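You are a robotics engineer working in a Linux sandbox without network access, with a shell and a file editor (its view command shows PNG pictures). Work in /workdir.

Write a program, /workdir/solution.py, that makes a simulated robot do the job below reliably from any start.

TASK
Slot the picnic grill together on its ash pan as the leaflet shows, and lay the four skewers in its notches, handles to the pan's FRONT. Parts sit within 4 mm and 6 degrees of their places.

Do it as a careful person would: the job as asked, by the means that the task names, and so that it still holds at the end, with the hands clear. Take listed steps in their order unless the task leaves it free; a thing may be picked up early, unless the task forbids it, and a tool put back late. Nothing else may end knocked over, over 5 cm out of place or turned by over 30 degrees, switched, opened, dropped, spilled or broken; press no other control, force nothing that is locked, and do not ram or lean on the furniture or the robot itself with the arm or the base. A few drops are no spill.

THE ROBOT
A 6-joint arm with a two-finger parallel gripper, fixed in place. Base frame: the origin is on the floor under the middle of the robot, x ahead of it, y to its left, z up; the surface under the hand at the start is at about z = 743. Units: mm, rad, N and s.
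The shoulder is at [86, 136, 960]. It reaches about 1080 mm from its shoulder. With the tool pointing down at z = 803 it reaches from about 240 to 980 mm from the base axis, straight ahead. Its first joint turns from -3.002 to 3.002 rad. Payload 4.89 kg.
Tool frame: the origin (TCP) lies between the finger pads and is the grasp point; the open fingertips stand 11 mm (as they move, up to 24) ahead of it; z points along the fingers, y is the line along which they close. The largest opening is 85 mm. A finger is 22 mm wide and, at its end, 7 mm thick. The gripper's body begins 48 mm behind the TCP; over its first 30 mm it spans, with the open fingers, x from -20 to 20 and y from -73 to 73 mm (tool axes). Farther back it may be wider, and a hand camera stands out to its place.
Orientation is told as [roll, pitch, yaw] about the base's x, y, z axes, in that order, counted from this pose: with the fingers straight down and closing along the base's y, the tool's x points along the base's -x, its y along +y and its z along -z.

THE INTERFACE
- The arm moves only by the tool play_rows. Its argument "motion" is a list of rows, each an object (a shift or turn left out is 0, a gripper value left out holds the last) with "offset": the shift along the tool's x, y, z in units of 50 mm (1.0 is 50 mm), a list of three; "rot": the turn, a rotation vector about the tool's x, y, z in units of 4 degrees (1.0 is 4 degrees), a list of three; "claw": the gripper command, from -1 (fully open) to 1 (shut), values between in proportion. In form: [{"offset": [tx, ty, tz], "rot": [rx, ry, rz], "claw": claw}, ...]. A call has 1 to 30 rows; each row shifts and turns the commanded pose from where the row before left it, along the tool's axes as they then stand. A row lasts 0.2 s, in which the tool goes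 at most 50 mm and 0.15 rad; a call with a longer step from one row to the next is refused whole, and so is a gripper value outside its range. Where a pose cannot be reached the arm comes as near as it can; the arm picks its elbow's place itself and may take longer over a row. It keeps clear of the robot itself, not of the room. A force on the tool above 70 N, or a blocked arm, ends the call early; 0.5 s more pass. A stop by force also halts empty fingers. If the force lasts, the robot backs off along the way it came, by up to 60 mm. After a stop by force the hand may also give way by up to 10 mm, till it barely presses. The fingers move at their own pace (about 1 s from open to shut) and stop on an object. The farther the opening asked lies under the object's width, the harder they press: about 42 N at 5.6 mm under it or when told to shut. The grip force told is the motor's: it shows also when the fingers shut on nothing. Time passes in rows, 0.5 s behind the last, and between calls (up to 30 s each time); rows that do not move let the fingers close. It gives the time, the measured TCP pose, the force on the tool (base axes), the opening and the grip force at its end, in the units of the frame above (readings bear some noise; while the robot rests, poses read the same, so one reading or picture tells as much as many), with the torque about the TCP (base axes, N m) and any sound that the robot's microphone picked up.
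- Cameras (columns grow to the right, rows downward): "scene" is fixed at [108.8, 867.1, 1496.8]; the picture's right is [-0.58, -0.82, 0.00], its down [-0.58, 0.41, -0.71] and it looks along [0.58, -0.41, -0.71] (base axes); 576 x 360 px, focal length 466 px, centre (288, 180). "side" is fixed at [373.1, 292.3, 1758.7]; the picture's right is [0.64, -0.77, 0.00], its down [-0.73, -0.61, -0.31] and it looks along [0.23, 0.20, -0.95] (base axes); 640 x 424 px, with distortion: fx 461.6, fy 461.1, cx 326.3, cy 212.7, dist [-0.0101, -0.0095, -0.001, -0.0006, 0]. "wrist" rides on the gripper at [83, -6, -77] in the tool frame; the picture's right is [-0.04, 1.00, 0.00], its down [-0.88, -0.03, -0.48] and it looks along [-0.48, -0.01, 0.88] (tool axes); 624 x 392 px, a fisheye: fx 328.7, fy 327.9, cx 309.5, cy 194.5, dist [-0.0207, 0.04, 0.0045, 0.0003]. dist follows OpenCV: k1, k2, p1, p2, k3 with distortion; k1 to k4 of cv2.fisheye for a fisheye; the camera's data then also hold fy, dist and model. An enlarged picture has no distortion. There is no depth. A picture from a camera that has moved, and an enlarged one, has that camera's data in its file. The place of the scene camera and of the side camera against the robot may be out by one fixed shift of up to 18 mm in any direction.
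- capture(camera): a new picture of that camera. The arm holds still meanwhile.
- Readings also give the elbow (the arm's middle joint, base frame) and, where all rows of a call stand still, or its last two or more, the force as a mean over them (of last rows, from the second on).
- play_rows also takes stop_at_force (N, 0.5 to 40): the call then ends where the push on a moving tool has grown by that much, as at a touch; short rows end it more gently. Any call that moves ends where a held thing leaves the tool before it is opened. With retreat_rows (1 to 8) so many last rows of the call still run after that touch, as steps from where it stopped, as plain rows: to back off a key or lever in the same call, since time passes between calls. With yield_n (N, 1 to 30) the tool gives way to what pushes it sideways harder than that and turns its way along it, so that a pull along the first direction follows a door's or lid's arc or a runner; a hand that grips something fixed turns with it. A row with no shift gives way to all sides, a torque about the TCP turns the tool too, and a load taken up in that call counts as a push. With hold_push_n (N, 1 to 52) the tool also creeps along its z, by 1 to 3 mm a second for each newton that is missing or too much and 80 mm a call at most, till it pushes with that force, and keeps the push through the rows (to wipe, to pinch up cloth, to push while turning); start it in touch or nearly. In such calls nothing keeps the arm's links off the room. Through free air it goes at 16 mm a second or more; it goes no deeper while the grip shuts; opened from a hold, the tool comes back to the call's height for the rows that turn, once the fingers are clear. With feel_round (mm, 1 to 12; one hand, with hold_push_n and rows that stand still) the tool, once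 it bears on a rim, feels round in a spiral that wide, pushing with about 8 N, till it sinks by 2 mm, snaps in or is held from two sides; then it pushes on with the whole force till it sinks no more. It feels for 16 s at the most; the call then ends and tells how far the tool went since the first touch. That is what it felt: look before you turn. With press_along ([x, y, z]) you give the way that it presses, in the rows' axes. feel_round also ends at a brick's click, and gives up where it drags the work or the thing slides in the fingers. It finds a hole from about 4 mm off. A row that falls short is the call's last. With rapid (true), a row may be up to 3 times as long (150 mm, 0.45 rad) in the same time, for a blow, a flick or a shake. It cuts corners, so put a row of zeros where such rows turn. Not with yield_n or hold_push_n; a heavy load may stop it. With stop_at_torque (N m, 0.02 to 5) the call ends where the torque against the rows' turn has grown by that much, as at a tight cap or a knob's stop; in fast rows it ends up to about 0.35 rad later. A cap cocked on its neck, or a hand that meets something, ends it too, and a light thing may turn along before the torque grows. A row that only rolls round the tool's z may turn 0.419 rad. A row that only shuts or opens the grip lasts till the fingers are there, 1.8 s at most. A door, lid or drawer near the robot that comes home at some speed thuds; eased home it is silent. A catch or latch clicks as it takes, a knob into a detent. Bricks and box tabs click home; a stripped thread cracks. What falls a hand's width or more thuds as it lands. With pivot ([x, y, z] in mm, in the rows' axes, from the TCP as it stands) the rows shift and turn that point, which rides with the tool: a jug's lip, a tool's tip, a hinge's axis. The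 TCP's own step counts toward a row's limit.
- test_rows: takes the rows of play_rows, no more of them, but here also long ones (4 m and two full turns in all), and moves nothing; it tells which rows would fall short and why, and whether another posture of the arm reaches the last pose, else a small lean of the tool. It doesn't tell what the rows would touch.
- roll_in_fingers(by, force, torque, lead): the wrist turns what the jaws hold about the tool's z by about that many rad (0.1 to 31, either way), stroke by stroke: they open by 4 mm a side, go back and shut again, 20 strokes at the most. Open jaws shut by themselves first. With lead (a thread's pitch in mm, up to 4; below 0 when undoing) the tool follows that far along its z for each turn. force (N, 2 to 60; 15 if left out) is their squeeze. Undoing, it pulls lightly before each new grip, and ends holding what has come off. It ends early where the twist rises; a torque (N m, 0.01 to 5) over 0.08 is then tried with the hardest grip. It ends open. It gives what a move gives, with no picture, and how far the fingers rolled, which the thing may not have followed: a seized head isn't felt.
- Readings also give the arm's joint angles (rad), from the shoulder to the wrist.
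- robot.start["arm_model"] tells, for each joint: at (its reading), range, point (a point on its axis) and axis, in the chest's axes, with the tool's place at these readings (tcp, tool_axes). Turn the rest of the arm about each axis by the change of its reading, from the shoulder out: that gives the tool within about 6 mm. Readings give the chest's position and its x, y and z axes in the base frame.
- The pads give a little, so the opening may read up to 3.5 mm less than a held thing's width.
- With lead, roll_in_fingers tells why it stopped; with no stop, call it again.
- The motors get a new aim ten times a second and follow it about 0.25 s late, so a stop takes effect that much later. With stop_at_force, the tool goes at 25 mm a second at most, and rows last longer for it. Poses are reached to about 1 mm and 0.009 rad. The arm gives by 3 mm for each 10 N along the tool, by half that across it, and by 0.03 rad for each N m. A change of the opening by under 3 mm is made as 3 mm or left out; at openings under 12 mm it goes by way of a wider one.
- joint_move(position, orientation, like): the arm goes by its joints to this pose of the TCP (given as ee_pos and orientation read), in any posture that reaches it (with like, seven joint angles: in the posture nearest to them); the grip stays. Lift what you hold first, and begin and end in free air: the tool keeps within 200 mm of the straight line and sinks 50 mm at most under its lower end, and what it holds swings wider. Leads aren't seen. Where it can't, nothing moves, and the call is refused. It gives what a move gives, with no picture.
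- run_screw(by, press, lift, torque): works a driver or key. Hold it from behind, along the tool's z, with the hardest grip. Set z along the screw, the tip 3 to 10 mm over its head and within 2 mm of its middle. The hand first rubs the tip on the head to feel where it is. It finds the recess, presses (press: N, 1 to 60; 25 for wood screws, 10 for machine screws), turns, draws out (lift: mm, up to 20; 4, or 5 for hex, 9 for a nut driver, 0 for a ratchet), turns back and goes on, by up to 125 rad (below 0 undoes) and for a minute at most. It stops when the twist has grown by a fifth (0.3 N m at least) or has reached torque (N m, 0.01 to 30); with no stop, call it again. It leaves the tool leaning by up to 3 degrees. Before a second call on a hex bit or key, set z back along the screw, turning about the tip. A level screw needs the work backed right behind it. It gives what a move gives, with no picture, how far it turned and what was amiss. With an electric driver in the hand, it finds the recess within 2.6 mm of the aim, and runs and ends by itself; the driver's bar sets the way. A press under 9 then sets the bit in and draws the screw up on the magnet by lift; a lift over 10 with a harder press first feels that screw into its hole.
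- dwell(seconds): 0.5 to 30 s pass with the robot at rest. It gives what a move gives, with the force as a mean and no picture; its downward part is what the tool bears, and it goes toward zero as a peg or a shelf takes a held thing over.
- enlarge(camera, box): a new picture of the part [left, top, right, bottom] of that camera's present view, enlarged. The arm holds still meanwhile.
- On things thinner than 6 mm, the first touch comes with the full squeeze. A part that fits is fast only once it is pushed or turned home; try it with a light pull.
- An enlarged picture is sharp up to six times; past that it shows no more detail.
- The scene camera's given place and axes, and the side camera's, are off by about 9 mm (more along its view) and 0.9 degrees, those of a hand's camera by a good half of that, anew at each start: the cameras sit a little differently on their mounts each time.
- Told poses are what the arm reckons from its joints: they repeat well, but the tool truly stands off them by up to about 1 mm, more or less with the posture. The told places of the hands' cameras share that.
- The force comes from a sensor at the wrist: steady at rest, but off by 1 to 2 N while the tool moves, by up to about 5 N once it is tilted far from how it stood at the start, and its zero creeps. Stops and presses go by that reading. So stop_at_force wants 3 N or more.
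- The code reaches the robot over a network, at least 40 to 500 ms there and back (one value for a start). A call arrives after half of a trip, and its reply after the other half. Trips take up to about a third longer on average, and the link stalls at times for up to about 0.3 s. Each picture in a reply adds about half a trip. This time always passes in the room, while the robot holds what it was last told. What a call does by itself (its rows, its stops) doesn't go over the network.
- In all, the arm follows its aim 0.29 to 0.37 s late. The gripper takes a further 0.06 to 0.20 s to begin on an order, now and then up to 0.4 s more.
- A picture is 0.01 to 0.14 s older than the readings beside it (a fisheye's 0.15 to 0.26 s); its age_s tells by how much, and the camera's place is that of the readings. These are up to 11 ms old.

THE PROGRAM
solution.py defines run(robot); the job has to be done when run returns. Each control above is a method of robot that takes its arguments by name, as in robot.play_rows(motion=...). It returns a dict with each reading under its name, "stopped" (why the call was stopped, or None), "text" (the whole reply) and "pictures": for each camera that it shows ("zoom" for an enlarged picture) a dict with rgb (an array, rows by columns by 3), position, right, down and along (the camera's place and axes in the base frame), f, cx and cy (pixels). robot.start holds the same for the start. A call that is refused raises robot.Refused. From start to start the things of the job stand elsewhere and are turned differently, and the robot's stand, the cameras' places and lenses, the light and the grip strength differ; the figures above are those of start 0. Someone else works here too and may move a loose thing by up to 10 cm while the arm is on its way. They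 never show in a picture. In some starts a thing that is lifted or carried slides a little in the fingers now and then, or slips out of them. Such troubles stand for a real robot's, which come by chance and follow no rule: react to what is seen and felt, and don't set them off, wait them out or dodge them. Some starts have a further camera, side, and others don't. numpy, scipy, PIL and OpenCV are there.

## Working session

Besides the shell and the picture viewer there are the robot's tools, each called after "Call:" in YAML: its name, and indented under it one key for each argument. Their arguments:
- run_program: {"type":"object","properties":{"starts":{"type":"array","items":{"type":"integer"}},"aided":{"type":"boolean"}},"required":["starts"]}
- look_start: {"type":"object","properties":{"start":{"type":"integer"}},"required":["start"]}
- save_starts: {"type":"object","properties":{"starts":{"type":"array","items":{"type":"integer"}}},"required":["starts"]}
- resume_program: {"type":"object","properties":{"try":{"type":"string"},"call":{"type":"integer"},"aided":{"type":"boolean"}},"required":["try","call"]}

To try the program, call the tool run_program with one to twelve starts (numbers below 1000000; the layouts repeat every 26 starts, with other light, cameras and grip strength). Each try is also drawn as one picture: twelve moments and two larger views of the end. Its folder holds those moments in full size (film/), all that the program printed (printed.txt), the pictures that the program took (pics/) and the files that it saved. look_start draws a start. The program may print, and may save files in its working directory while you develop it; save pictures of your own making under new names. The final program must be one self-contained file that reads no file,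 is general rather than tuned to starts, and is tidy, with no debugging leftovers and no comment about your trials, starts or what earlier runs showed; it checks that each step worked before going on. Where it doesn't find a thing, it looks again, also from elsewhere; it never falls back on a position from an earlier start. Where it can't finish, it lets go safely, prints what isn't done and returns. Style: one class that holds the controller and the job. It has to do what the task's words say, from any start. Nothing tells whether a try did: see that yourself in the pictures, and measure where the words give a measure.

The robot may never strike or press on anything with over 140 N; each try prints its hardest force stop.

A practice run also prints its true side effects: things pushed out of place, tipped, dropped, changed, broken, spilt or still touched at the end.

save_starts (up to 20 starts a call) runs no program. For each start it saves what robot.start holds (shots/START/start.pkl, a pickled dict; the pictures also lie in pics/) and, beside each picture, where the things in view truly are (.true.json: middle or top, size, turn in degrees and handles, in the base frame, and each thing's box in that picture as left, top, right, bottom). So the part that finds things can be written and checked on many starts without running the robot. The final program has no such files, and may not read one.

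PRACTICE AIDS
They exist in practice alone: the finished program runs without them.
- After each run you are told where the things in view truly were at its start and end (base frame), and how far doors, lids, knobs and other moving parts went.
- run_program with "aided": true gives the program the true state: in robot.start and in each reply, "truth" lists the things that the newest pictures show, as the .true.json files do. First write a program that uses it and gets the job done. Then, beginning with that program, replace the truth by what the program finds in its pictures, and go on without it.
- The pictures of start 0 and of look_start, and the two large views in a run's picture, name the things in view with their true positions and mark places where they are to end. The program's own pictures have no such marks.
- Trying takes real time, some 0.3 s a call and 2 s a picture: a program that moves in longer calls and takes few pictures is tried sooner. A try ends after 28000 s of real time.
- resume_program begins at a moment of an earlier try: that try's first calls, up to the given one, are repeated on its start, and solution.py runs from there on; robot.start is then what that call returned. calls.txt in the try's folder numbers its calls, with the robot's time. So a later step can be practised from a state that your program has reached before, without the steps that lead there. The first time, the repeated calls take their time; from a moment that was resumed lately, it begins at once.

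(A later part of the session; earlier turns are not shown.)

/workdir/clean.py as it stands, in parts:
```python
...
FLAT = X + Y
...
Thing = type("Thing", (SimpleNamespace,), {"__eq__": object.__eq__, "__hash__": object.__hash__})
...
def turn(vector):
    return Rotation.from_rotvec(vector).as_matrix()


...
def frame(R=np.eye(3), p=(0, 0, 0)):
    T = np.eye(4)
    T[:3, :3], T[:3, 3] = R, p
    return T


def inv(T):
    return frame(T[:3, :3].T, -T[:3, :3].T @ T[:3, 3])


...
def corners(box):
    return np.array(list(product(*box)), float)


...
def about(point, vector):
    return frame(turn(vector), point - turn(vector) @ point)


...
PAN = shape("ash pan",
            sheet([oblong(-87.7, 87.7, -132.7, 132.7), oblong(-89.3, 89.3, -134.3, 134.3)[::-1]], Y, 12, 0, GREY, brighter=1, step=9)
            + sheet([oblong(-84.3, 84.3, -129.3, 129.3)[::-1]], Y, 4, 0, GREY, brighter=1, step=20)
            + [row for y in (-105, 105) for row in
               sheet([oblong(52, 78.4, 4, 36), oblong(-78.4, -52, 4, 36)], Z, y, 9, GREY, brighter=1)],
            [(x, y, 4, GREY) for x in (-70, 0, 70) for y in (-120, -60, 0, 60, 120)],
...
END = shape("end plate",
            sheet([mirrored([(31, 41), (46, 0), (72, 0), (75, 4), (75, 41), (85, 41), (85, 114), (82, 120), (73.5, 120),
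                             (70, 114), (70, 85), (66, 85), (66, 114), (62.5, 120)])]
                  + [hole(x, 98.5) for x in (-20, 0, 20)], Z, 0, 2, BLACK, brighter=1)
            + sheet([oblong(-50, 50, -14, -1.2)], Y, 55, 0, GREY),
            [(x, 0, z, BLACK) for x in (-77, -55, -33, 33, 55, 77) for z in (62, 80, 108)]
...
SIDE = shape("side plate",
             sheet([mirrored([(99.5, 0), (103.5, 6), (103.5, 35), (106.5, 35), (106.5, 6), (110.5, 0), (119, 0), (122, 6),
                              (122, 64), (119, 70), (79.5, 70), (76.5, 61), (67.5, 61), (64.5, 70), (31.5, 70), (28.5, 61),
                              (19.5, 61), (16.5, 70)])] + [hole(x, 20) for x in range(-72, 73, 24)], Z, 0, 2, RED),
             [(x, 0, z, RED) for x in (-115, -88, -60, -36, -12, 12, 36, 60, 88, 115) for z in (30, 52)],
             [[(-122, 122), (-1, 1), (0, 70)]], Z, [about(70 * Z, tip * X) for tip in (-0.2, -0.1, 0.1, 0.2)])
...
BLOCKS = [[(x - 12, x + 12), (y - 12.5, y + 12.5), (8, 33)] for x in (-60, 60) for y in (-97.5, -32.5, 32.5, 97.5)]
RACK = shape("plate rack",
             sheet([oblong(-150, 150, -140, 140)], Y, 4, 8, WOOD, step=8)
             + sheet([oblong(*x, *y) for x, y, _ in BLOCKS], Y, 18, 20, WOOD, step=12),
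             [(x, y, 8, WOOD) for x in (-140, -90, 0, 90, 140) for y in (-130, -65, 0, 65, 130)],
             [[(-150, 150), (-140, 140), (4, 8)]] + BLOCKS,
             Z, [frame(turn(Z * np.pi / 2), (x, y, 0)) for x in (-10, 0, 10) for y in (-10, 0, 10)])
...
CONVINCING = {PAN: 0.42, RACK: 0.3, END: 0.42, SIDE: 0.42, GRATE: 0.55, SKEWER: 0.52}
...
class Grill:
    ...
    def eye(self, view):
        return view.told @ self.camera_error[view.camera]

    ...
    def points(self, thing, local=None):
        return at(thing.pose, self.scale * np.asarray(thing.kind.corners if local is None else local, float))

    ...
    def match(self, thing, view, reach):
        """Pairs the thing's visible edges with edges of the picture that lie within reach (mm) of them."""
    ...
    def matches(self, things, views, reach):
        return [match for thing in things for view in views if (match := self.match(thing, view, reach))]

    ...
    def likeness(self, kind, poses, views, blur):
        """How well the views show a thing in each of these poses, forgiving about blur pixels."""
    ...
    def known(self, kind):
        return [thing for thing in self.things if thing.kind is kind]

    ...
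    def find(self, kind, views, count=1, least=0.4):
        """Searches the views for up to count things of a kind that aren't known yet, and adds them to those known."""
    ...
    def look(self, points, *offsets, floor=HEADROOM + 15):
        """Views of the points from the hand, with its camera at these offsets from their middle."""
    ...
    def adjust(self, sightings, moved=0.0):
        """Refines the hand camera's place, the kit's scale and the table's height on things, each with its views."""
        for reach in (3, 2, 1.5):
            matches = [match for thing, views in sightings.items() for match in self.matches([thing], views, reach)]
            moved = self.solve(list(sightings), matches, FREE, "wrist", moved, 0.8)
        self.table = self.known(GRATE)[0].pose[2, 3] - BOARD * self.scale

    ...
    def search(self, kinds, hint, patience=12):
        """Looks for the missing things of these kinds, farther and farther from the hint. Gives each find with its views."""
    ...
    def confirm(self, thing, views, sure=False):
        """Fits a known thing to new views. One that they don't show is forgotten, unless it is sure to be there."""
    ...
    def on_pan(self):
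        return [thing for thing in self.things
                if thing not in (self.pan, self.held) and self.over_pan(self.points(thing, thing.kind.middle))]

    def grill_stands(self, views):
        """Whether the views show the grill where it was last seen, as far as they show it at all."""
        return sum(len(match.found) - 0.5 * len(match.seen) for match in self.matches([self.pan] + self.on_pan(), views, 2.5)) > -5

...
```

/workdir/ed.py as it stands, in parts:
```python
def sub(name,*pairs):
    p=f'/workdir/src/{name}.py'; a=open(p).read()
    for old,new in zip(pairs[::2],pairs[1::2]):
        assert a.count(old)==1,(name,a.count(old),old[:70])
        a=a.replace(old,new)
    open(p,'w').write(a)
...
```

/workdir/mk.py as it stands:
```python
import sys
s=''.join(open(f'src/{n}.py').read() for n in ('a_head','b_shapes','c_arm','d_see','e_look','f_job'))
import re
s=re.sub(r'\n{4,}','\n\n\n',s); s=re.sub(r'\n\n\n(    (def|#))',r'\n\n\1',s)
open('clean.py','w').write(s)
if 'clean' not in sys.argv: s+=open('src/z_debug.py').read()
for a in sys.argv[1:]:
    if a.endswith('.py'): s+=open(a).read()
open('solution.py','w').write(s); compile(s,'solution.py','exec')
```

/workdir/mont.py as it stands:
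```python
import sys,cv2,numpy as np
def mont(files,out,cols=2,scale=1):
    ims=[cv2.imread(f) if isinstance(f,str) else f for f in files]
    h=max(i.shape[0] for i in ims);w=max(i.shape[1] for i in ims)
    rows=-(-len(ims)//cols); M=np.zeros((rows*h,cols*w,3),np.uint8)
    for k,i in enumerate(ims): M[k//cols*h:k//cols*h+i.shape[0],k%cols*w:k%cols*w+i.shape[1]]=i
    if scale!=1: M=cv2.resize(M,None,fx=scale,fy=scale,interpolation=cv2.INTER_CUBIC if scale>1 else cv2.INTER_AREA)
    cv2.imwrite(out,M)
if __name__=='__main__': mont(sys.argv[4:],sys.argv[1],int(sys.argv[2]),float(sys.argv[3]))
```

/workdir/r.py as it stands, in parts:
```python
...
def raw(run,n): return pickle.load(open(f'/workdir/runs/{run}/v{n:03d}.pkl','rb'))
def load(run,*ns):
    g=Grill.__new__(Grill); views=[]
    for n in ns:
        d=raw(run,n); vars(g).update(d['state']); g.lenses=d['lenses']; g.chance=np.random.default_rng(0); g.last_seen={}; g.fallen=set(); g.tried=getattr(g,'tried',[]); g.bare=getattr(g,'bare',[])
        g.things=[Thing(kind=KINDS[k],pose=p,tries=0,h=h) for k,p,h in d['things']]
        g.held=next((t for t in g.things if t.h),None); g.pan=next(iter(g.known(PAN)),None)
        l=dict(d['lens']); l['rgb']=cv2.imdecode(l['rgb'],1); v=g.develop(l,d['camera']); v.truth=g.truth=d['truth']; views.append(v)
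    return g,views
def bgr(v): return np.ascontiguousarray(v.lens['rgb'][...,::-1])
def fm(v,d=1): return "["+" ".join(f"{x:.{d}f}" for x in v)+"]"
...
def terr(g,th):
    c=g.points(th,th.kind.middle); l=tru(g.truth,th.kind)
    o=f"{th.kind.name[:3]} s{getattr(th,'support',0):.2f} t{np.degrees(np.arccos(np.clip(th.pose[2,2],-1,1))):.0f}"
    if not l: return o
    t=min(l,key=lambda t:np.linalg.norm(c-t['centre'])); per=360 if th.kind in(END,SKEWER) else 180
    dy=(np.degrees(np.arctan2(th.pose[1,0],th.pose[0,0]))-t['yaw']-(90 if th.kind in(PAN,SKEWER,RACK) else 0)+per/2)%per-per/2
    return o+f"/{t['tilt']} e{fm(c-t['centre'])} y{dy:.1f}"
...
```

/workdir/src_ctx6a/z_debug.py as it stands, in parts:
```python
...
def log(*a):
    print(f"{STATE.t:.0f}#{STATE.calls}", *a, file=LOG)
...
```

View /workdir/runs/024_start223/film.png

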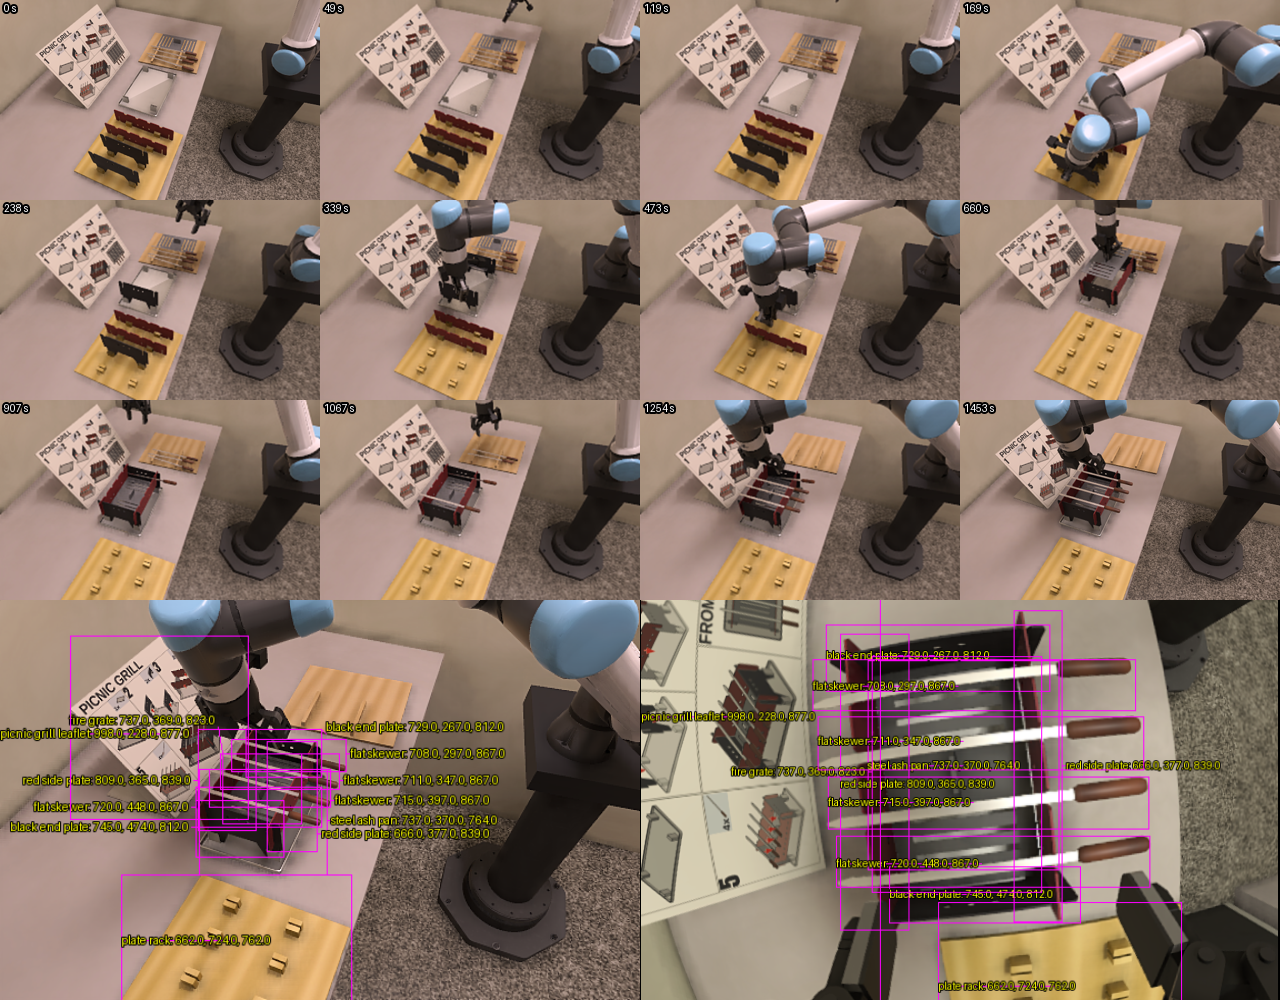

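```bash
cd /workdir && python3 - <<'E'
from r import *
for n in list(range(36,46))+list(range(60,74)):
    d=raw('024_start223',n)
    print(n,d['call'],d['camera'],fm(d['state']['tool'][:3,3],0),[(t['name'][:9],[round(x) for x in t['centre']],t['yaw']) for t in d['truth'] if 'pan' in t['name'] or 'rack' in t['name']])
E
sed -n 262,296p runs/024_start223/calls.txt | cut -c1-200; cat runs/024_start223/printed.txt | tail -12 | cut -c1-600
```

```text
36 124 wrist [693 306 1027] [('steel ash', [697, 257, 764], -96.0), ('plate rac', [663, 590, 762], -97.0)]
37 126 wrist [670 504 960] [('steel ash', [697, 257, 764], -96.0), ('plate rac', [663, 590, 762], -97.0)]
38 128 wrist [652 470 963] [('steel ash', [697, 257, 764], -96.0), ('plate rac', [663, 590, 762], -97.0)]
39 144 wrist [770 251 956] [('steel ash', [698, 250, 764], -97.0), ('plate rac', [663, 590, 762], -97.0)]
40 146 scene [772 250 956] [('steel ash', [698, 250, 764], -97.0), ('plate rac', [663, 590, 762], -97.0)]
41 155 wrist [769 258 969] [('steel ash', [698, 250, 764], -97.0), ('plate rac', [663, 590, 762], -97.0)]
42 158 wrist [568 148 1048] [('steel ash', [698, 250, 764], -97.0)]
43 160 wrist [676 310 1028] [('steel ash', [698, 250, 764], -97.0), ('plate rac', [663, 590, 762], -97.0)]
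44 162 scene [681 308 1027] [('steel ash', [698, 250, 764], -97.0), ('plate rac', [663, 590, 762], -97.0)]
45 173 wrist [568 143 1048] [('steel ash', [698, 250, 764], -97.0)]
60 238 wrist [659 -153 941] [('steel ash', [698, 250, 764], -97.0)]
61 240 wrist [663 -118 941] [('steel ash', [698, 250, 764], -97.0)]
62 256 scene [702 249 951] [('steel ash', [698, 250, 764], -97.0), ('plate rac', [663, 590, 762], -97.0)]
63 257 wrist [702 249 951] [('steel ash', [698, 250, 764], -97.0), ('plate rac', [663, 590, 762], -97.0)]
64 267 wrist [567 142 1047] [('steel ash', [698, 250, 764], -97.0)]
65 269 wrist [677 303 1028] [('steel ash', [698, 250, 764], -97.0), ('plate rac', [663, 590, 762], -97.0)]
66 271 wrist [654 -57 943] [('steel ash', [698, 250, 764], -97.0)]
67 273 wrist [664 -28 941] [('steel ash', [698, 250, 764], -97.0)]
68 286 wrist [597 337 934] [('steel ash', [712, 428, 764], -95.0), ('plate rac', [662, 723, 762], -95.0)]
69 289 wrist [586 131 1044] [('steel ash', [712, 428, 764], -95.0)]
70 291 wrist [685 302 1026] [('steel ash', [712, 428, 764], -95.0)]
71 293 wrist [698 174 1006] [('steel ash', [712, 428, 764], -95.0)]
72 295 wrist [603 267 1018] [('steel ash', [712, 428, 764], -95.0)]
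73 298 wrist [701 278 1010] [('steel ash', [737, 370, 764], -94.0)]
262 675.9 s play_rows
263 678.2 s play_rows
264 680.9 s play_rows
265 683.7 s play_rows
266 685.9 s play_rows
267 686.1 s enlarge
268 689.3 s play_rows
269 689.6 s enlarge
270 694.7 s play_rows
271 695.0 s enlarge
272 699.4 s play_rows
273 699.7 s enlarge
274 702.2 s play_rows
275 705.2 s play_rows
276 710.2 s play_rows
277 713.7 s play_rows
278 715.1 s play_rows
279 716.4 s dwell
280 718.2 s play_rows
281 719.5 s dwell
282 725.5 s play_rows
283 726.7 s dwell
284 732.1 s play_rows
285 735.7 s play_rows
286 736.0 s enlarge
287 737.4 s play_rows
288 740.4 s play_rows
289 740.7 s enlarge
290 744.1 s play_rows
291 744.4 s enlarge
292 747.1 s play_rows
293 747.4 s enlarge
294 750.9 s play_rows
295 751.2 s enlarge
296 754.2 s play_rows
The grill is built and the four skewers lie in its notches.
```

```bash
cd /workdir && python3 - <<'E'
from r import *
ims=[]
for n in (67,68,69,70,71,72):
    g,(v,)=load('024_start223',n); ims.append(bgr(v))
    print(n,fm(g.tool[:3,3],0),[([round(x) for x in t['centre']],t['yaw'],t['tilt']) for t in v.truth if 'skewer' in t['name'] and 'flat' in t['name']])
mont(ims,'pics/a.png',3,0.6)
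E
```

```text
67 [664 -28 941] [([643, 65, 770], -101.0, 0), ([654, 25, 770], -92.0, 0), ([637, -9, 770], -96.0, 0), ([652, -45, 770], -92.0, 0)]
68 [597 337 934] [([643, 65, 770], -101.0, 0), ([654, 25, 770], -92.0, 0), ([637, -9, 770], -96.0, 0), ([674, 316, 870], -101.0, 33)]
69 [586 131 1044] [([643, 65, 770], -101.0, 0), ([654, 25, 770], -92.0, 0), ([637, -9, 770], -96.0, 0), ([651, 197, 992], -42.0, 26)]
70 [685 302 1026] [([643, 65, 770], -101.0, 0), ([654, 25, 770], -92.0, 0), ([637, -9, 770], -96.0, 0), ([697, 334, 926], 1.0, 67)]
71 [698 174 1006] [([643, 65, 770], -101.0, 0), ([654, 25, 770], -92.0, 0), ([637, -9, 770], -96.0, 0), ([718, 252, 936], -10.0, 36)]
72 [603 267 1018] [([643, 65, 770], -101.0, 0), ([654, 25, 770], -92.0, 0), ([637, -9, 770], -96.0, 0), ([675, 290, 943], -67.0, 40)]
```

View /workdir/pics/a.png

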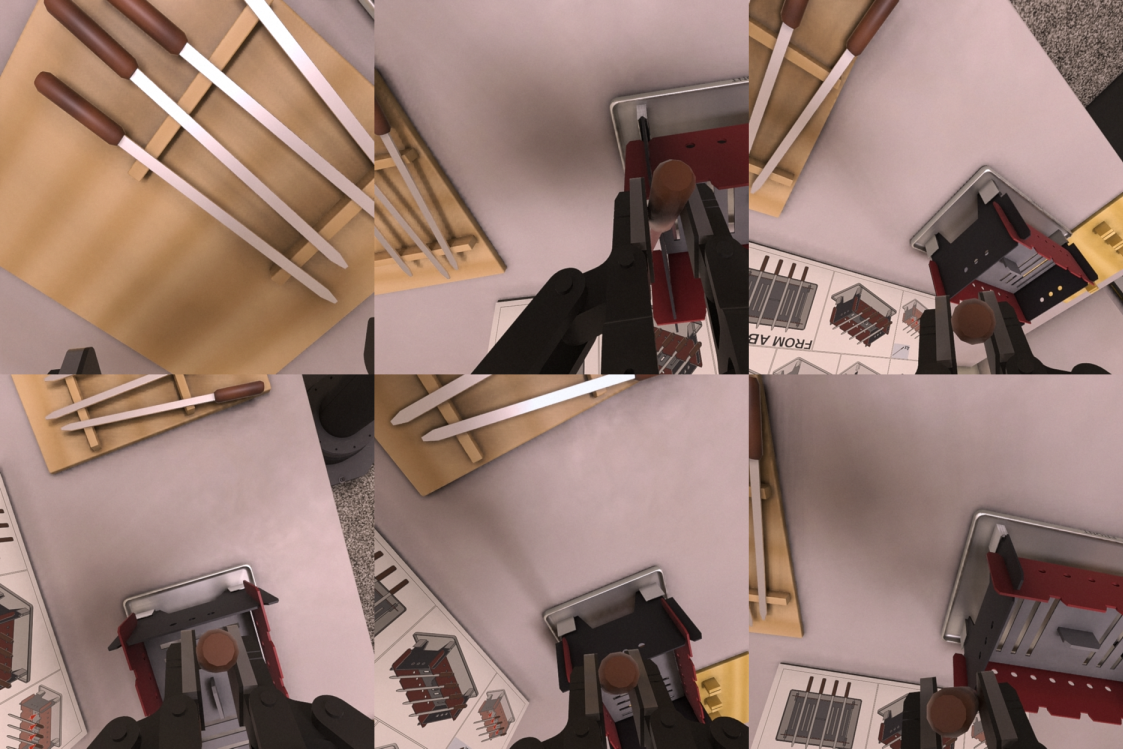

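```bash
cd /workdir && python3 - <<'E'
import glob,re,numpy as np
out={}
N={}
for f in sorted(glob.glob('runs/0[12]*/log.txt')):
    G=None
    for l in open(f):
        m=re.search(r'take (\w+).*True.* G\[([^\]]*)\] z\[([^\]]*)\]',l)
        if m: k=m.group(1); G=np.array(m.group(2).split(),float); z=np.array(m.group(3).split(),float); N[k]=N.get(k,0)+1; continue
        m=re.search(r'check_grip v(\d+) (\w+) s([\d.]+) t(\d+)(?:/(\d+))? .* G\[([^\]]*)\] z\[([^\]]*)\]',l)
        if m and G is not None:
            G2=np.array(m.group(6).split(),float); z2=np.array(m.group(7).split(),float)
            a=np.degrees(np.arccos(np.clip(z@z2/np.linalg.norm(z)/np.linalg.norm(z2),-1,1))); d=np.linalg.norm(G2-G)
            if a>3 or d>6 or float(m.group(3))<0.36: out.setdefault(k,[]).append(f"{f[6:8]}_{f[14:-8]}:{m.group(1)} a{a:.0f} d{d:.0f} s{m.group(3)}"+(f" t{m.group(4)}/{m.group(5)}" if float(m.group(3))<0.45 else ""))
print(N)
for k,v in out.items(): print(k,len(v),'; '.join(v))
E
```

```text
{'end': 189, 'side': 145, 'grate': 66, 'skewer': 235}
end 27 14_13:29 a0 d0 s0.00 t0/0; 14_13:34 a0 d0 s0.04 t0/0; 14_18:26 a0 d1 s0.01 t0/0; 14_18:31 a0 d1 s0.07 t0/0; 14_18:32 a0 d1 s0.05 t0/0; 14_2:26 a0 d3 s0.06 t0/0; 14_2:31 a0 d0 s0.02 t0/0; 14_22:26 a0 d0 s0.05 t0/0; 14_22:31 a1 d8 s0.05 t1/1; 15_40:26 a7 d2 s0.73; 15_43:26 a2 d39 s0.88; 16_53:26 a8 d2 s0.59; 16_62:31 a0 d7 s0.87; 16_63:26 a1 d26 s0.83; 16_68:32 a5 d2 s0.85; 16_68:33 a6 d2 s0.86; 16_68:34 a17 d7 s0.84; 16_68:35 a17 d7 s0.84; 17_81:41 a4 d3 s0.81; 18_4:42 a1 d9 s0.82; 19_2:50 a0 d6 s0.84; 19_7:91 a1 d6 s0.83; 20_4:28 a2 d8 s0.80; 22_17:28 a1 d8 s0.84; 22_17:34 a0 d8 s0.84; 22_3:36 a1 d7 s0.85; 24_220:34 a1 d6 s0.82
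side 18 14_13:39 a0 d0 s0.01 t14/14; 14_13:44 a1 d3 s0.02 t1/1; 14_13:49 a0 d3 s0.01 t14/14; 14_18:37 a0 d0 s0.01 t1/0; 14_18:42 a0 d0 s0.01 t0/0; 14_2:36 a0 d0 s0.02 t0/0; 14_2:41 a0 d1 s0.02 t0/0; 14_22:36 a0 d0 s0.01 t1/1; 14_22:41 a0 d4 s0.04 t1/0; 15_26:51 a1 d19 s0.61; 15_50:42 a1 d6 s0.71; 16_53:41 a1 d9 s0.75; 18_14:67 a3 d3 s0.81; 20_6:40 a0 d7 s0.78; 24_217:46 a0 d8 s0.72; 24_220:46 a1 d7 s0.74; 24_223:40 a8 d16 s0.74; 24_223:44 a18 d28 s0.73
grate 10 14_13:55 a0 d1 s0.13 t0/0; 14_18:48 a0 d1 s0.15 t0/0; 14_2:47 a0 d0 s0.16 t0/0; 14_22:47 a4 d2 s0.16 t4/0; 16_53:47 a1 d9 s0.82; 20_22:53 a0 d7 s0.89; 20_25:53 a1 d19 s0.76; 22_17:59 a1 d10 s0.76; 22_2:59 a10 d4 s0.85; 24_222:70 a1 d7 s0.81
skewer 28 14_13:61 a0 d1 s0.15 t0/0; 14_13:67 a0 d0 s0.15 t1/1; 14_13:73 a0 d1 s0.08 t0/1; 14_13:79 a0 d1 s0.11 t0/0; 14_18:54 a0 d4 s0.03 t0/0; 14_18:60 a0 d1 s0.05 t29/28; 14_18:66 a1 d1 s0.06 t14/14; 14_18:72 a0 d1 s0.14 t14/14; 14_2:53 a0 d0 s0.00 t0/0; 14_2:59 a0 d1 s0.06 t0/1; 14_2:65 a0 d1 s0.00 t1/1; 14_2:71 a0 d1 s0.00 t0/0; 14_22:53 a0 d0 s0.20 t0/0; 14_22:59 a0 d1 s0.16 t0/0; 14_22:79 a0 d0 s0.12 t0/0; 14_22:85 a0 d0 s0.11 t1/55; 16_59:86 a0 d1 s0.10 t30/50; 16_60:75 a5 d2 s0.43 t4/3; 16_60:77 a7 d1 s0.62; 16_60:79 a7 d1 s0.53; 16_62:53 a8 d5 s0.59; 17_75:67 a4 d1 s0.67; 17_85:78 a1 d6 s0.37 t14/14; 18_0:67 a12 d7 s0.56; 20_22:77 a3 d1 s0.58; 20_4:81 a9 d25 s0.55; 24_218:88 a1 d7 s0.39 t1/21; 24_220:59 a5 d3 s0.63
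```

```bash
cd /workdir && grep -E "strain|take" runs/024_start223/log.txt | cut -c1-120 | head -30; grep -h "left the tool" runs/02[0-4]*/log.txt | cut -c1-130 | head -30; cat x_drop.py x_short.py x_late.py; python3 -c "
import pickle;d=pickle.load(open('/workdir/runs/024_start223/v036.pkl','rb'));print(d['truth'][0])"
```

```text
175#64 take end plate True cost 0.5 G[0 0 98] z[0.35 0.00 -0.94] lean 0.02 to 0.00 goal 0.00 open 22 spare 35 off[1.5 -0
176#65 strain [-0.3 -2.2 -0.2][-0.16 -0.01 0.10][678.5 694.6 851.8] 
179#67 strain [-0.7 -2.3 0.1][-0.12 0.02 0.09][678.4 694.6 851.8] 
181#69 strain [-1.0 -0.7 0.2][-0.12 -0.21 -0.06][678.2 693.8 851.8] 
183#70 strain [-1.5 -0.5 0.1][-0.11 -0.16 -0.07][678.2 693.8 851.8] 
190#72 strain [-0.6 -0.4 -3.0][0.03 -0.05 0.03][677.6 694.6 886.9] 
275#104 take end plate True cost 0.2 G[0 0 98] z[0.18 0.00 -0.98] lean 0.03 to 0.00 goal -0.00 open 22 spare 70 off[-0.3
276#105 strain [-0.3 -0.2 -0.3][0.02 -0.25 0.02][667.7 626.4 851.7] 
278#106 strain [-0.4 -0.3 -0.5][-0.01 0.18 0.01][667.7 626.4 851.7] 
285#108 strain [-0.5 0.3 -4.1][-0.02 -0.08 -0.02][669.3 626.4 885.6] 
357#135 take side plate True cost 0.2 G[0 0 46] z[0.00 0.00 -1.00] lean -0.00 to 0.00 goal 0.00 open 22 spare 160 off[-0
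358#136 strain [-0.4 -2.0 -0.2][-0.10 -0.03 0.18][649.9 485.1 800.6] 
361#138 strain [-0.5 -0.3 -0.2][-0.11 -0.05 0.06][649.8 485.2 800.6] 
362#139 strain [-0.5 -0.2 -0.6][-0.11 -0.17 0.06][649.8 485.2 800.6] 
370#141 strain [-0.0 -0.1 -3.4][0.03 0.01 -0.01][649.9 485.4 835.4] 
485#187 take side plate True cost 0.2 G[0 0 46] z[0.00 0.00 -1.00] lean 0.00 to 0.00 goal -0.00 open 22 spare 108 off[-0
487#188 strain [-0.0 -0.6 0.2][0.02 -0.02 0.05][658.7 553.4 801.5] 
488#189 strain [-0.0 -0.7 0.1][0.04 -0.02 0.06][658.7 553.4 801.5] 
495#191 strain [-0.1 0.4 -3.8][-0.03 -0.05 -0.01][659.5 554.0 837.0] 
561#219 take grate True cost 0.2 G[0 0 29] z[0.00 0.00 -1.00] lean 0.00 to 0.00 goal 0.00 open 24 spare 174 off[-0.4 -1.
562#220 strain [-0.4 1.2 1.1][-0.16 -0.44 0.01][648.7 -135.6 783.3] 
570#222 strain [0.4 -0.1 -4.7][-0.02 0.05 -0.02][648.6 -135.5 819.9] 
634#247 take grate True cost 0.2 G[0 0 29] z[0.00 0.00 -1.00] lean 0.01 to 0.01 goal -0.00 open 24 spare 172 off[-0.0 0.
636#248 strain [-0.1 -0.0 0.7][0.05 -0.27 0.06][649.3 -135.7 783.5] 
643#250 strain [0.0 -0.7 -4.9][0.08 -0.04 -0.01][649.2 -135.9 820.0] 
718#280 take skewer True cost 0.1 G[-89 0 13] z[0.00 0.00 -1.00] lean 0.00 to 0.00 goal 0.00 open 28 spare 242 off[-0.3 
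959#364 take skewer True cost 0.1 G[-89 0 13] z[0.00 0.00 -1.00] lean -0.00 to -0.00 goal -0.00 open 28 spare 240 off[-0
1086#407 take skewer True cost 2.5 G[-83 6 18] z[-0.30 -0.30 -0.91] lean -0.00 to -0.00 goal -0.00 open 28 spare 328 off
1212#450 take skewer True cost 0.1 G[-89 0 13] z[0.00 0.00 -1.00] lean -0.00 to -0.00 goal -0.00 open 28 spare 226 off[-
1410#510 take skewer True cost 1.0 G[-98 -2 12] z[0.56 0.13 -0.81] lean -0.53 to -0.53 goal -0.00 open 28 spare 252 off[
400#167 !! ['heard: thud', 'stopped in row 6: the held thing left the tool; the commanded pose is now the measured one'] [510.2, 5
584#227 !! ['stopped in row 8: the held thing left the tool; the commanded pose is now the measured one'] [425.3, 578.9, 787.6]
1083#434 !! ['stopped in row 5: the held thing left the tool; the commanded pose is now the measured one'] [632.4, 530.8, 869.8]
296#139 !! ['stopped in row 8: the held thing left the tool; the commanded pose is now the measured one'] [619.5, 681.9, 797.2]
250#102 !! ['heard: thud', 'stopped in row 25: the held thing left the tool; the commanded pose is now the measured one'] [682.4, 
573#223 !! ['stopped in row 16: the held thing left the tool; the commanded pose is now the measured one'] [649.3, -135.8, 894.2]
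754#296 !! ['stopped in row 10: the held thing left the tool; the commanded pose is now the measured one'] [701.2, 278.5, 1009.7]

DROP = Thing(rng=None, done=[])
_bring = Grill.bring
def bring(g, plan):
    if DROP.rng is None: DROP.rng = np.random.default_rng(int(abs(g.mount[:3, 3]).sum() * 1e4))
    r, kind = DROP.rng, plan.thing.kind
    if kind.name in DROPS and kind not in DROP.done and g.over_pan(plan.goal[:3, 3]) and r.random() < 1 / len(g.free_seats(kind)):
        DROP.done.append(kind)
        if r.random() < 0.5:
            pose = shifted(about(g.tool[:3, 3], Z * r.normal(0, 0.1)) @ g.tool, (r.normal(-3, 6), r.normal(-6, 8), r.uniform(40, 100)))
            g.feel(shifted(g.tool, Z * (pose - g.tool)[2, 3])); g.feel(pose)
        else:
            end = shifted(plan.goal, Z * (g.table + 165 - plan.goal[2, 3])) @ g.grip; t = min(1, r.uniform(0.2, 1.5))
            g.travel(g.between(g.tool, end, t, np.r_[(g.tool + t * (end - g.tool))[:2, 3] + r.normal(0, 6, 2), end[2, 3]]))
        log("DROP", kind.name, fm(g.tool[:3, 3]))
        g.held = None; g.fingers(plan.width + 12)
        return False
    return _bring(g, plan)
Grill.bring = bring
DROPS = ("end plate", "side plate")

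Grill.make_room = lambda g: None
Grill.find_bare = lambda g: None
_search = Grill.search
Grill.search = lambda g, kinds, *a: {} if kinds == [SKEWER] else _search(g, kinds, *a)
_fetch = Grill.fetch
FETCH = Thing(n=0)
def fetch(g, kind):
    FETCH.n += 1
    if kind is GRATE or FETCH.n > 14: raise RuntimeError("short")
    return _fetch(g, kind)
Grill.fetch = fetch

DROPS = ("grate", "skewer")
{'name': 'steel ash pan', 'centre': [697.0, 257.0, 764.0], 'size': [284.0, 190.0, 38.0], 'yaw': -96.0, 'tilt': 0, 'foot_top_z': [745.0, 783.0]}
```

```bash
cd /workdir && cat ed.py && python3 - <<'E'
import ed
ed.sub('b_shapes','''def about(point, vector):
    return frame(turn(vector), point - turn(vector) @ point)
''','''def about(point, vector):
    return frame(turn(vector), point - turn(vector) @ point)


def moves(jogs, point=np.zeros(3)):
    """The moves that turn about the point by the first three numbers of each jog, and shift by the last three."""
    T = np.tile(np.eye(4), (len(jogs), 1, 1))
    T[:, :3, :3] = turn(jogs[:, :3])
    T[:, :3, 3] = jogs[:, 3:] + point - T[:, :3, :3] @ point
    return T
''',
'''             [[(-150, 150), (-140, 140), (4, 8)]] + BLOCKS,
             Z, [frame(turn(Z * np.pi / 2), (x, y, 0)) for x in (-10, 0, 10) for y in (-10, 0, 10)])''',
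'''             [[(-150, 150), (-140, 140), (4, 8)]] + BLOCKS, Z, [frame(p=shift) for shift in (-65 * Y, 65 * Y)])''',
'COUNT = {PAN: 1, RACK: 1, ','COUNT = {PAN: 1, ')
ed.sub('d_see','''                moves = np.tile(np.eye(4), (len(jog), 1, 1))
                moves[:, :3, :3] = turn(jog[:, :3])
                moves[:, :3, 3] = jog[:, 3:] + middle - moves[:, :3, :3] @ middle
                poses = np.concatenate([poses, np.repeat(poses, tries, 0) @ moves])
        return poses
''','''                poses = np.concatenate([poses, np.repeat(poses, tries, 0) @ moves(jog, middle)])
        return poses

    def best_move(self, pairs, base, spread):
        """The move in the base's frame, about as large as the spread, after which things suit their views best."""
        best = np.eye(4)[None]
        for blur, share, count in ((12, 1.0, 12000), (8, 0.3, 150), (5, 0.1, 150), (3, 0.03, 100)):
            jogs = share * self.chance.normal(size=(count * len(best), 6)) * spread
            best = np.concatenate([best, np.repeat(best, count, 0) @ moves(jogs)])
            merit = sum(self.likeness(thing.kind, base @ best @ inv(base) @ thing.pose, [view], blur) for thing, view in pairs)
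            best = best[np.argsort(-merit)[:20]]
        return best[0]

    def follow(self, group, views):
        """Slides things together over the table, if the views show them clearly better elsewhere. Tells whether they do."""
        poses, before = [thing.pose for thing in group], self.agreement(group, views, 0.3)
        move = poses[0] @ self.best_move([*product(group, views)], poses[0], [0, 0, 0.12, 55, 55, 0]) @ inv(poses[0])
        for thing in group:
            thing.pose = move @ thing.pose
        if self.agreement(group, views, 0.3) > 1.2 * max(before, 0) + 15:
            return True
        for thing, thing.pose in zip(group, poses):
            pass
        return False

    def agreement(self, things, views, share):
        """By how many the edges that the views show of these things exceed a share of those in sight."""
        return sum(len(match.found) - share * len(match.seen) for match in self.matches(things, views, 2.5))
''',
'''        plate, flat = [0.015, wobble, 0.008, 1.2, 0.8, 0.8], [0, 0, 0.008, 1, 1, 0]
        spread = {PAN: flat, RACK: flat, END: plate,''','''        plate = [0.015, wobble, 0.008, 1.2, 0.8, 0.8]
        spread = {PAN: [0, 0, 0.008, 1, 1, 0], END: plate,''',
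'(0 if kind in (PAN, RACK) else rest)','(0 if kind is PAN else rest)',
'''        for thing, thing.pose in zip(group, poses):
            pass
''','''        for thing, pose in zip(group, poses):
            thing.pose = pose
''')
ed.sub('e_look','''        told, best = pairs[0][1].told, np.eye(4)
        for blur, spread in ((12, 1.0), (8, 0.4), (5, 0.15), (3, 0.05)):
            errors = np.tile(np.eye(4), (3000, 1, 1))
            errors[1:, :3, :3] = turn(self.chance.normal(0, 0.012 * spread, (2999, 3)))
            errors[1:, :3, 3] = self.chance.normal(0, 14 * spread, (2999, 3))
            errors = errors @ best
            best = errors[sum(self.likeness(thing.kind, told @ errors @ inv(told) @ thing.pose, [view], blur)
                              for thing, view in pairs).argmax()]
        self.camera_error[camera], moved = inv(best), 0.0
''','''        self.camera_error[camera], moved = inv(self.best_move(pairs, pairs[0][1].told, [0.012] * 3 + [14] * 3)), 0.0
''',
'''        return sum(len(match.found) - 0.5 * len(match.seen) for match in self.matches([self.pan] + self.on_pan(), views, 2.5)) > -5
''','''        return self.agreement([self.pan] + self.on_pan(), views, 0.5) > -5
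''')
E
python3 mk.py
cat > t22.py <<'E'
# offline test of follow on the grill
from r import *
import re,os,collections,multiprocessing as mp
def cases():
    out=[]
    for d in sorted(glob.glob('runs/02[024]_*')):
        L=[int(m.group(1)) for l in open(d+'/log.txt') if (m:=re.search(r'confirm v(\d+) True ash',l))]
        out+=[(d[5:],n) for n in L[len(out)%3::3]]
    return out
def one(c):
    run,n=c; g,v=load(run,n-1,n); r=np.random.default_rng(n+len(run)+int(run[9:])); G=[g.pan]+g.on_pan(); P=g.pan.pose
    a0=g.agreement(G,v,0.3); s0=g.grill_stands(v)
    a=r.uniform(0,7); d=r.uniform(5,110); yaw=r.choice([0,0,0.1,0.2])*r.normal()
    if r.random()<0.3: a=np.arctan2(P[1,1],P[0,1])+r.integers(4)*np.pi/2; yaw=0
    M=frame(p=(d*np.cos(a),d*np.sin(a),0))@about(P[:3,3],Z*yaw)
    for t in G: t.pose=M@t.pose
    s1=g.grill_stands(v); a1=g.agreement(G,v,0.3); t=time.process_time(); f=g.follow(G,v)
    return run,n,len(G),s0,s1,f,g.grill_stands(v),round(float(np.linalg.norm((g.pan.pose-P)[:3,3])),1),round(d),round(yaw,2),round(a0),round(a1),round(time.process_time()-t,1)
if __name__=='__main__':
    cv2.setNumThreads(1); R=mp.Pool(2).map(one,cases(),1)
    print(collections.Counter((*r[3:7],r[7]<2) for r in R),np.mean([r[-1] for r in R]))
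    for r in R:
        if r[3:7]!=(True,False,True,True) or r[7]>2: print(r)
E
time python3 t22.py
```

```text
def sub(name,*pairs):
    p=f'/workdir/src/{name}.py'; a=open(p).read()
    for old,new in zip(pairs[::2],pairs[1::2]):
        assert a.count(old)==1,(name,a.count(old),old[:70])
        a=a.replace(old,new)
    open(p,'w').write(a)
def method(name,meth,text):
    import re
    p=f'/workdir/src/{name}.py'; a=open(p).read()
    m=re.search(rf'    def {meth}\(.*?(?=\n    def |\n    # ---|\n\ndef |\Z)',a,re.S); assert m,meth
    open(p,'w').write(a[:m.start()]+text.strip('\n')+('\n' if text else '')+a[m.end()+(0 if text else 1):])
Counter({(True, False, True, True, True): 83}) 1.1301204819277109
real	0m59.406s
user	1m52.635s
sys	0m1.647s
```

```bash
cd /workdir && python3 - <<'E'
import ed
ed.sub('e_look','''        before, on_pan = self.pan.pose, self.on_pan()
        grill = self.points(self.pan, corners([(-140, 100), (-135, 135), (0, 110)]))
        views = self.look(grill, (-170, -200, 290), (0, 0, 330))
''','''        on_pan, grill = self.on_pan(), corners([(-140, 100), (-135, 135), (0, 110)])
        for _ in range(3):
            views = self.look(self.points(self.pan, grill), (-170, -200, 290), (0, 0, 330))
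            if self.grill_stands(views) or not self.follow([self.pan] + on_pan, views):
                break
        before = self.pan.pose
''',
'''        plates = [plate.pose[:3, 3] for plate in self.known(END) + self.known(SIDE)]
        self.last_seen = dict.fromkeys((RACK, END, SIDE), np.mean(plates or [spot], 0))
        views = sightings.pop(self.pan)
        self.adjust(sightings)
''','''        plates = [plate.pose for plate in self.known(END) + self.known(SIDE)]
        if not plates:
            raise RuntimeError("the plates weren't found")
        views = sightings.pop(self.pan)
        self.adjust(sightings)
        spot = np.mean(plates, 0)[:3, 3] * FLAT + self.table * Z
        self.rack = Thing(kind=RACK, pose=frame(turn(Z * np.arctan2(plates[0][1, 0], plates[0][0, 0])), spot))
        self.last_seen = {END: spot, SIDE: spot}
''',
'''        spot = self.last_seen[RACK]
''','''        spot = self.rack.pose[:3, 3]
''',
'''        if not any(self.confirm(rack, views) for rack in self.known(RACK)):
            for rack in self.find(RACK, views, 1, CONVINCING[RACK]):
                if np.linalg.norm((rack.pose[:3, 3] - spot) * FLAT) > 160:
                    self.things.remove(rack)
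''','''        if self.rack not in self.things:
            self.things.append(self.rack)
        self.follow([self.rack], views)
        self.confirm(self.rack, views)
''')
ed.sub('c_arm','self.pan = self.held = self.grip = None','self.pan = self.rack = self.held = self.grip = None')
E
python3 mk.py
cat > t23.py <<'E'
# offline test of the rack's finding
from r import *
import re,os,collections,multiprocessing as mp
def cases():
    out=[]
    for d in sorted(glob.glob('runs/019_*')+glob.glob('runs/02[0124]_*')):
        L=sorted({int(m.group(1)) for l in open(d+'/log.txt') if (m:=re.search(r'(?:confirm|find) v(\d+) (?:True |False )?pla',l))})
        e=[int(m.group(1)) for l in open(d+'/log.txt') if (m:=re.search(r'enlist v(\d+)',l))]
        out+=[(d[5:],n,e[0]) for n in L[:9:3]]
    return out
def one(c):
    run,n,e=c; g,_=load(run,e); plates=[p.pose for p in g.known(END)+g.known(SIDE)]
    g,v=load(run,n-2,n-1,n); g.things=[t for t in g.things if t.kind is not RACK]
    g.rack=R=Thing(kind=RACK,pose=frame(turn(Z*np.arctan2(plates[0][1,0],plates[0][0,0])),np.mean(plates,0)[:3,3]*FLAT+g.table*Z)); g.things.append(R)
    a=terr(g,R); f=g.follow([R],v); b=terr(g,R); ok=g.confirm(R,v)
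    return run,n,a[14:],f,b[14:],ok,terr(g,R)[4:]
if __name__=='__main__':
    cv2.setNumThreads(1)
    for r in mp.Pool(2).map(one,cases(),1): print(*r)
E
time python3 t23.py
```

```text
019_start1 24  e[2.6 14.6 2.7] y-0.2 True  e[-0.1 1.0 2.7] y0.4 True s0.60 t0/0 e[-0.3 1.4 2.4] y0.5
019_start1 50  e[2.6 20.6 2.7] y-1.2 True  e[-0.6 0.7 2.7] y-0.5 True s0.67 t0/0 e[-0.6 0.3 2.1] y-0.4
019_start1 71  e[3.6 35.6 2.7] y-1.2 True  e[0.4 0.9 2.7] y0.0 True s0.66 t0/0 e[0.3 0.6 2.1] y-0.0
019_start12 36  e[1.1 -6.0 1.6] y-0.1 True  e[1.3 -0.6 1.6] y0.0 True s0.61 t0/0 e[0.6 -1.1 1.3] y0.2
019_start12 63  e[1.1 -6.0 1.6] y-0.1 True  e[1.2 -1.1 1.6] y0.1 True s0.45 t0/0 e[0.5 -1.2 1.2] y0.2
019_start12 117  False  True s0.35 t0
019_start14 27  e[4.5 13.3 1.5] y0.6 True  e[0.6 -0.6 1.5] y0.3 True s0.54 t0/0 e[-0.1 -0.4 1.2] y0.3
019_start14 61  e[-0.5 -15.7 1.5] y-1.4 True  e[0.5 -0.0 1.5] y-0.2 True s0.62 t0/0 e[0.1 -0.8 1.0] y-0.2
019_start14 104  e[-0.5 -15.7 1.5] y-1.4 True  e[1.2 -0.4 1.5] y-0.0 True s0.54 t0/0 e[0.2 -0.9 1.1] y-0.2
019_start18 36  e[0.0 -0.5 1.7] y-0.3 False  e[0.0 -0.5 1.7] y-0.3 True s0.66 t0/0 e[0.4 0.3 1.8] y-0.3
019_start18 72  e[0.0 -1.5 1.7] y-0.3 False  e[0.0 -1.5 1.7] y-0.3 True s0.63 t0/0 e[0.8 0.1 1.7] y-0.2
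019_start18 93  e[-11.0 -9.5 1.7] y-2.3 True  e[1.0 0.5 1.7] y-0.1 True s0.60 t0/0 e[0.5 -0.1 1.8] y-0.0
019_start2 30  e[0.1 -1.0 2.4] y0.1 False  e[0.1 -1.0 2.4] y0.1 True s0.66 t0/0 e[0.4 -1.5 2.1] y0.1
019_start2 68  e[0.1 -1.0 2.4] y0.1 False  e[0.1 -1.0 2.4] y0.1 True s0.69 t0/0 e[0.4 -1.0 1.7] y0.2
019_start21 30  e[1.4 0.5 1.3] y2.8 True  e[0.8 0.5 1.3] y0.1 True s0.65 t0/0 e[0.6 0.1 1.2] y0.1
019_start21 68  False  False s0.00 t0
019_start21 89  e[1.4 0.5 1.3] y2.8 True  e[0.3 0.9 1.3] y-0.1 True s0.71 t0/0 e[0.8 -0.3 1.2] y0.1
019_start3 49  e[-1.1 -5.4 2.7] y0.3 True  e[-0.6 0.1 2.7] y0.5 True s0.50 t0/0 e[-1.4 -1.4 2.4] y0.3
019_start7 30  e[-0.8 1.0 2.6] y0.4 False  e[-0.8 1.0 2.6] y0.4 True s0.55 t0/0 e[-0.6 0.5 2.3] y0.5
019_start7 80  e[-0.8 -0.0 2.6] y0.4 False  e[-0.8 -0.0 2.6] y0.4 True s0.59 t0/0 e[-0.7 -0.2 2.4] y0.4
019_start7 116  e[-0.8 -1.0 2.6] y0.4 False  e[-0.8 -1.0 2.6] y0.4 True s0.59 t0/0 e[-1.2 0.8 2.1] y0.3
020_start6 52  e[0.1 0.3 2.4] y0.4 False  e[0.1 0.3 2.4] y0.4 True s0.62 t0/0 e[0.5 0.2 2.2] y0.3
020_start6 96  e[-46.9 -169.7 2.4] y64.4 True  e[13.1 -2.7 2.4] y87.9 True s0.35 t0/0 e[15.9 1.1 2.9] y89.7
020_start6 117  e[-46.9 -169.7 2.4] y64.4 False  e[-46.9 -169.7 2.4] y64.4 False s0.01 t0/0 e[-46.9 -169.7 2.4] y64.4
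021_start1 24  e[1.7 11.4 2.9] y-0.2 True  e[-0.1 0.4 2.9] y0.3 True s0.63 t0/0 e[-0.3 0.3 2.2] y0.3
021_start1 74  e[5.7 3.4 2.9] y-1.2 True  e[0.2 0.2 2.9] y-0.5 True s0.71 t0/0 e[-0.3 -0.1 2.1] y-0.5
021_start1 110  e[5.7 5.4 2.9] y-1.2 True  e[-0.3 -0.3 2.9] y-0.4 True s0.67 t0/0 e[-0.7 -0.1 2.1] y-0.4
021_start10 36  e[-2.5 7.7 3.0] y-0.1 True  e[0.1 0.3 3.0] y-0.1 True s0.65 t0/0 e[-0.5 0.2 2.3] y-0.1
021_start10 100  e[-2.5 7.7 3.0] y-0.1 True  e[-0.1 0.5 3.0] y-0.2 True s0.62 t0/0 e[-0.6 0.3 2.2] y-0.1
021_start10 154  e[-2.5 7.7 3.0] y-0.1 True  e[0.0 0.6 3.0] y-0.2 True s0.64 t0/0 e[-0.2 0.4 2.3] y-0.1
021_start14 27  e[4.4 13.2 1.6] y0.6 True  e[0.3 -0.2 1.6] y0.4 True s0.50 t0/0 e[-0.3 -0.3 1.4] y0.4
021_start14 64  e[8.4 25.2 1.6] y-0.4 True  e[0.1 0.1 1.6] y0.0 True s0.59 t0/0 e[-0.7 -0.2 1.2] y0.0
021_start14 113  e[8.4 25.2 1.6] y-0.4 True  e[0.3 -0.5 1.6] y0.0 True s0.60 t0/0 e[-0.6 -0.3 1.2] y-0.0
021_start18 45  e[0.0 -0.6 1.8] y-0.2 False  e[0.0 -0.6 1.8] y-0.2 True s0.67 t0/0 e[0.4 -0.2 1.9] y-0.2
021_start18 108  e[0.0 -0.6 1.8] y-0.2 False  e[0.0 -0.6 1.8] y-0.2 True s0.63 t0/0 e[0.5 0.0 1.8] y-0.3
021_start18 162  e[0.0 -0.6 1.8] y-0.2 False  e[0.0 -0.6 1.8] y-0.2 True s0.65 t0/0 e[0.5 -0.2 1.9] y-0.3
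021_start21 49  e[1.4 0.3 1.3] y2.7 True  e[0.8 -0.1 1.3] y-0.1 True s0.75 t0/0 e[0.8 -0.0 1.1] y-0.0
021_start7 42  e[-0.9 1.0 2.8] y0.5 False  e[-0.9 1.0 2.8] y0.5 True s0.48 t0/0 e[-0.8 0.6 2.7] y0.6
021_start7 81  e[-0.9 1.0 2.8] y-0.5 False  e[-0.9 1.0 2.8] y-0.5 True s0.64 t0/0 e[-0.3 0.8 2.4] y-0.3
021_start8 30  e[-4.5 2.6 2.1] y-0.2 False  e[-4.5 2.6 2.1] y-0.2 True s0.26 t0/0 e[-1.2 0.1 2.0] y0.0
021_start9 30  e[-0.1 0.2 3.9] y0.2 False  e[-0.1 0.2 3.9] y0.2 True s0.74 t0/0 e[0.1 -0.3 3.5] y0.2
021_start9 53  e[-0.1 1.2 3.9] y0.2 False  e[-0.1 1.2 3.9] y0.2 True s0.73 t0/0 e[0.2 0.2 3.4] y0.2
024_start219 40  e[-3.9 -4.2 2.1] y7.5 True  e[2.3 1.1 2.1] y-0.8 True s0.31 t0/0 e[0.6 0.9 1.9] y-0.7
024_start219 61  e[-3.9 -4.2 2.1] y7.5 True  e[2.4 0.7 2.1] y-0.6 True s0.31 t0/0 e[0.6 1.0 2.0] y-0.7
024_start219 82  e[-3.9 -4.2 2.1] y7.5 True  e[2.6 1.2 2.1] y-0.6 True s0.28 t0/0 e[0.6 0.8 2.0] y-0.7
024_start222 31  e[4.9 14.1 1.8] y0.4 True  e[0.7 -0.3 1.8] y0.3 True s0.52 t0/0 e[0.2 -0.1 1.5] y0.3
real	0m23.151s
user	0m42.736s
sys	0m1.189s
```

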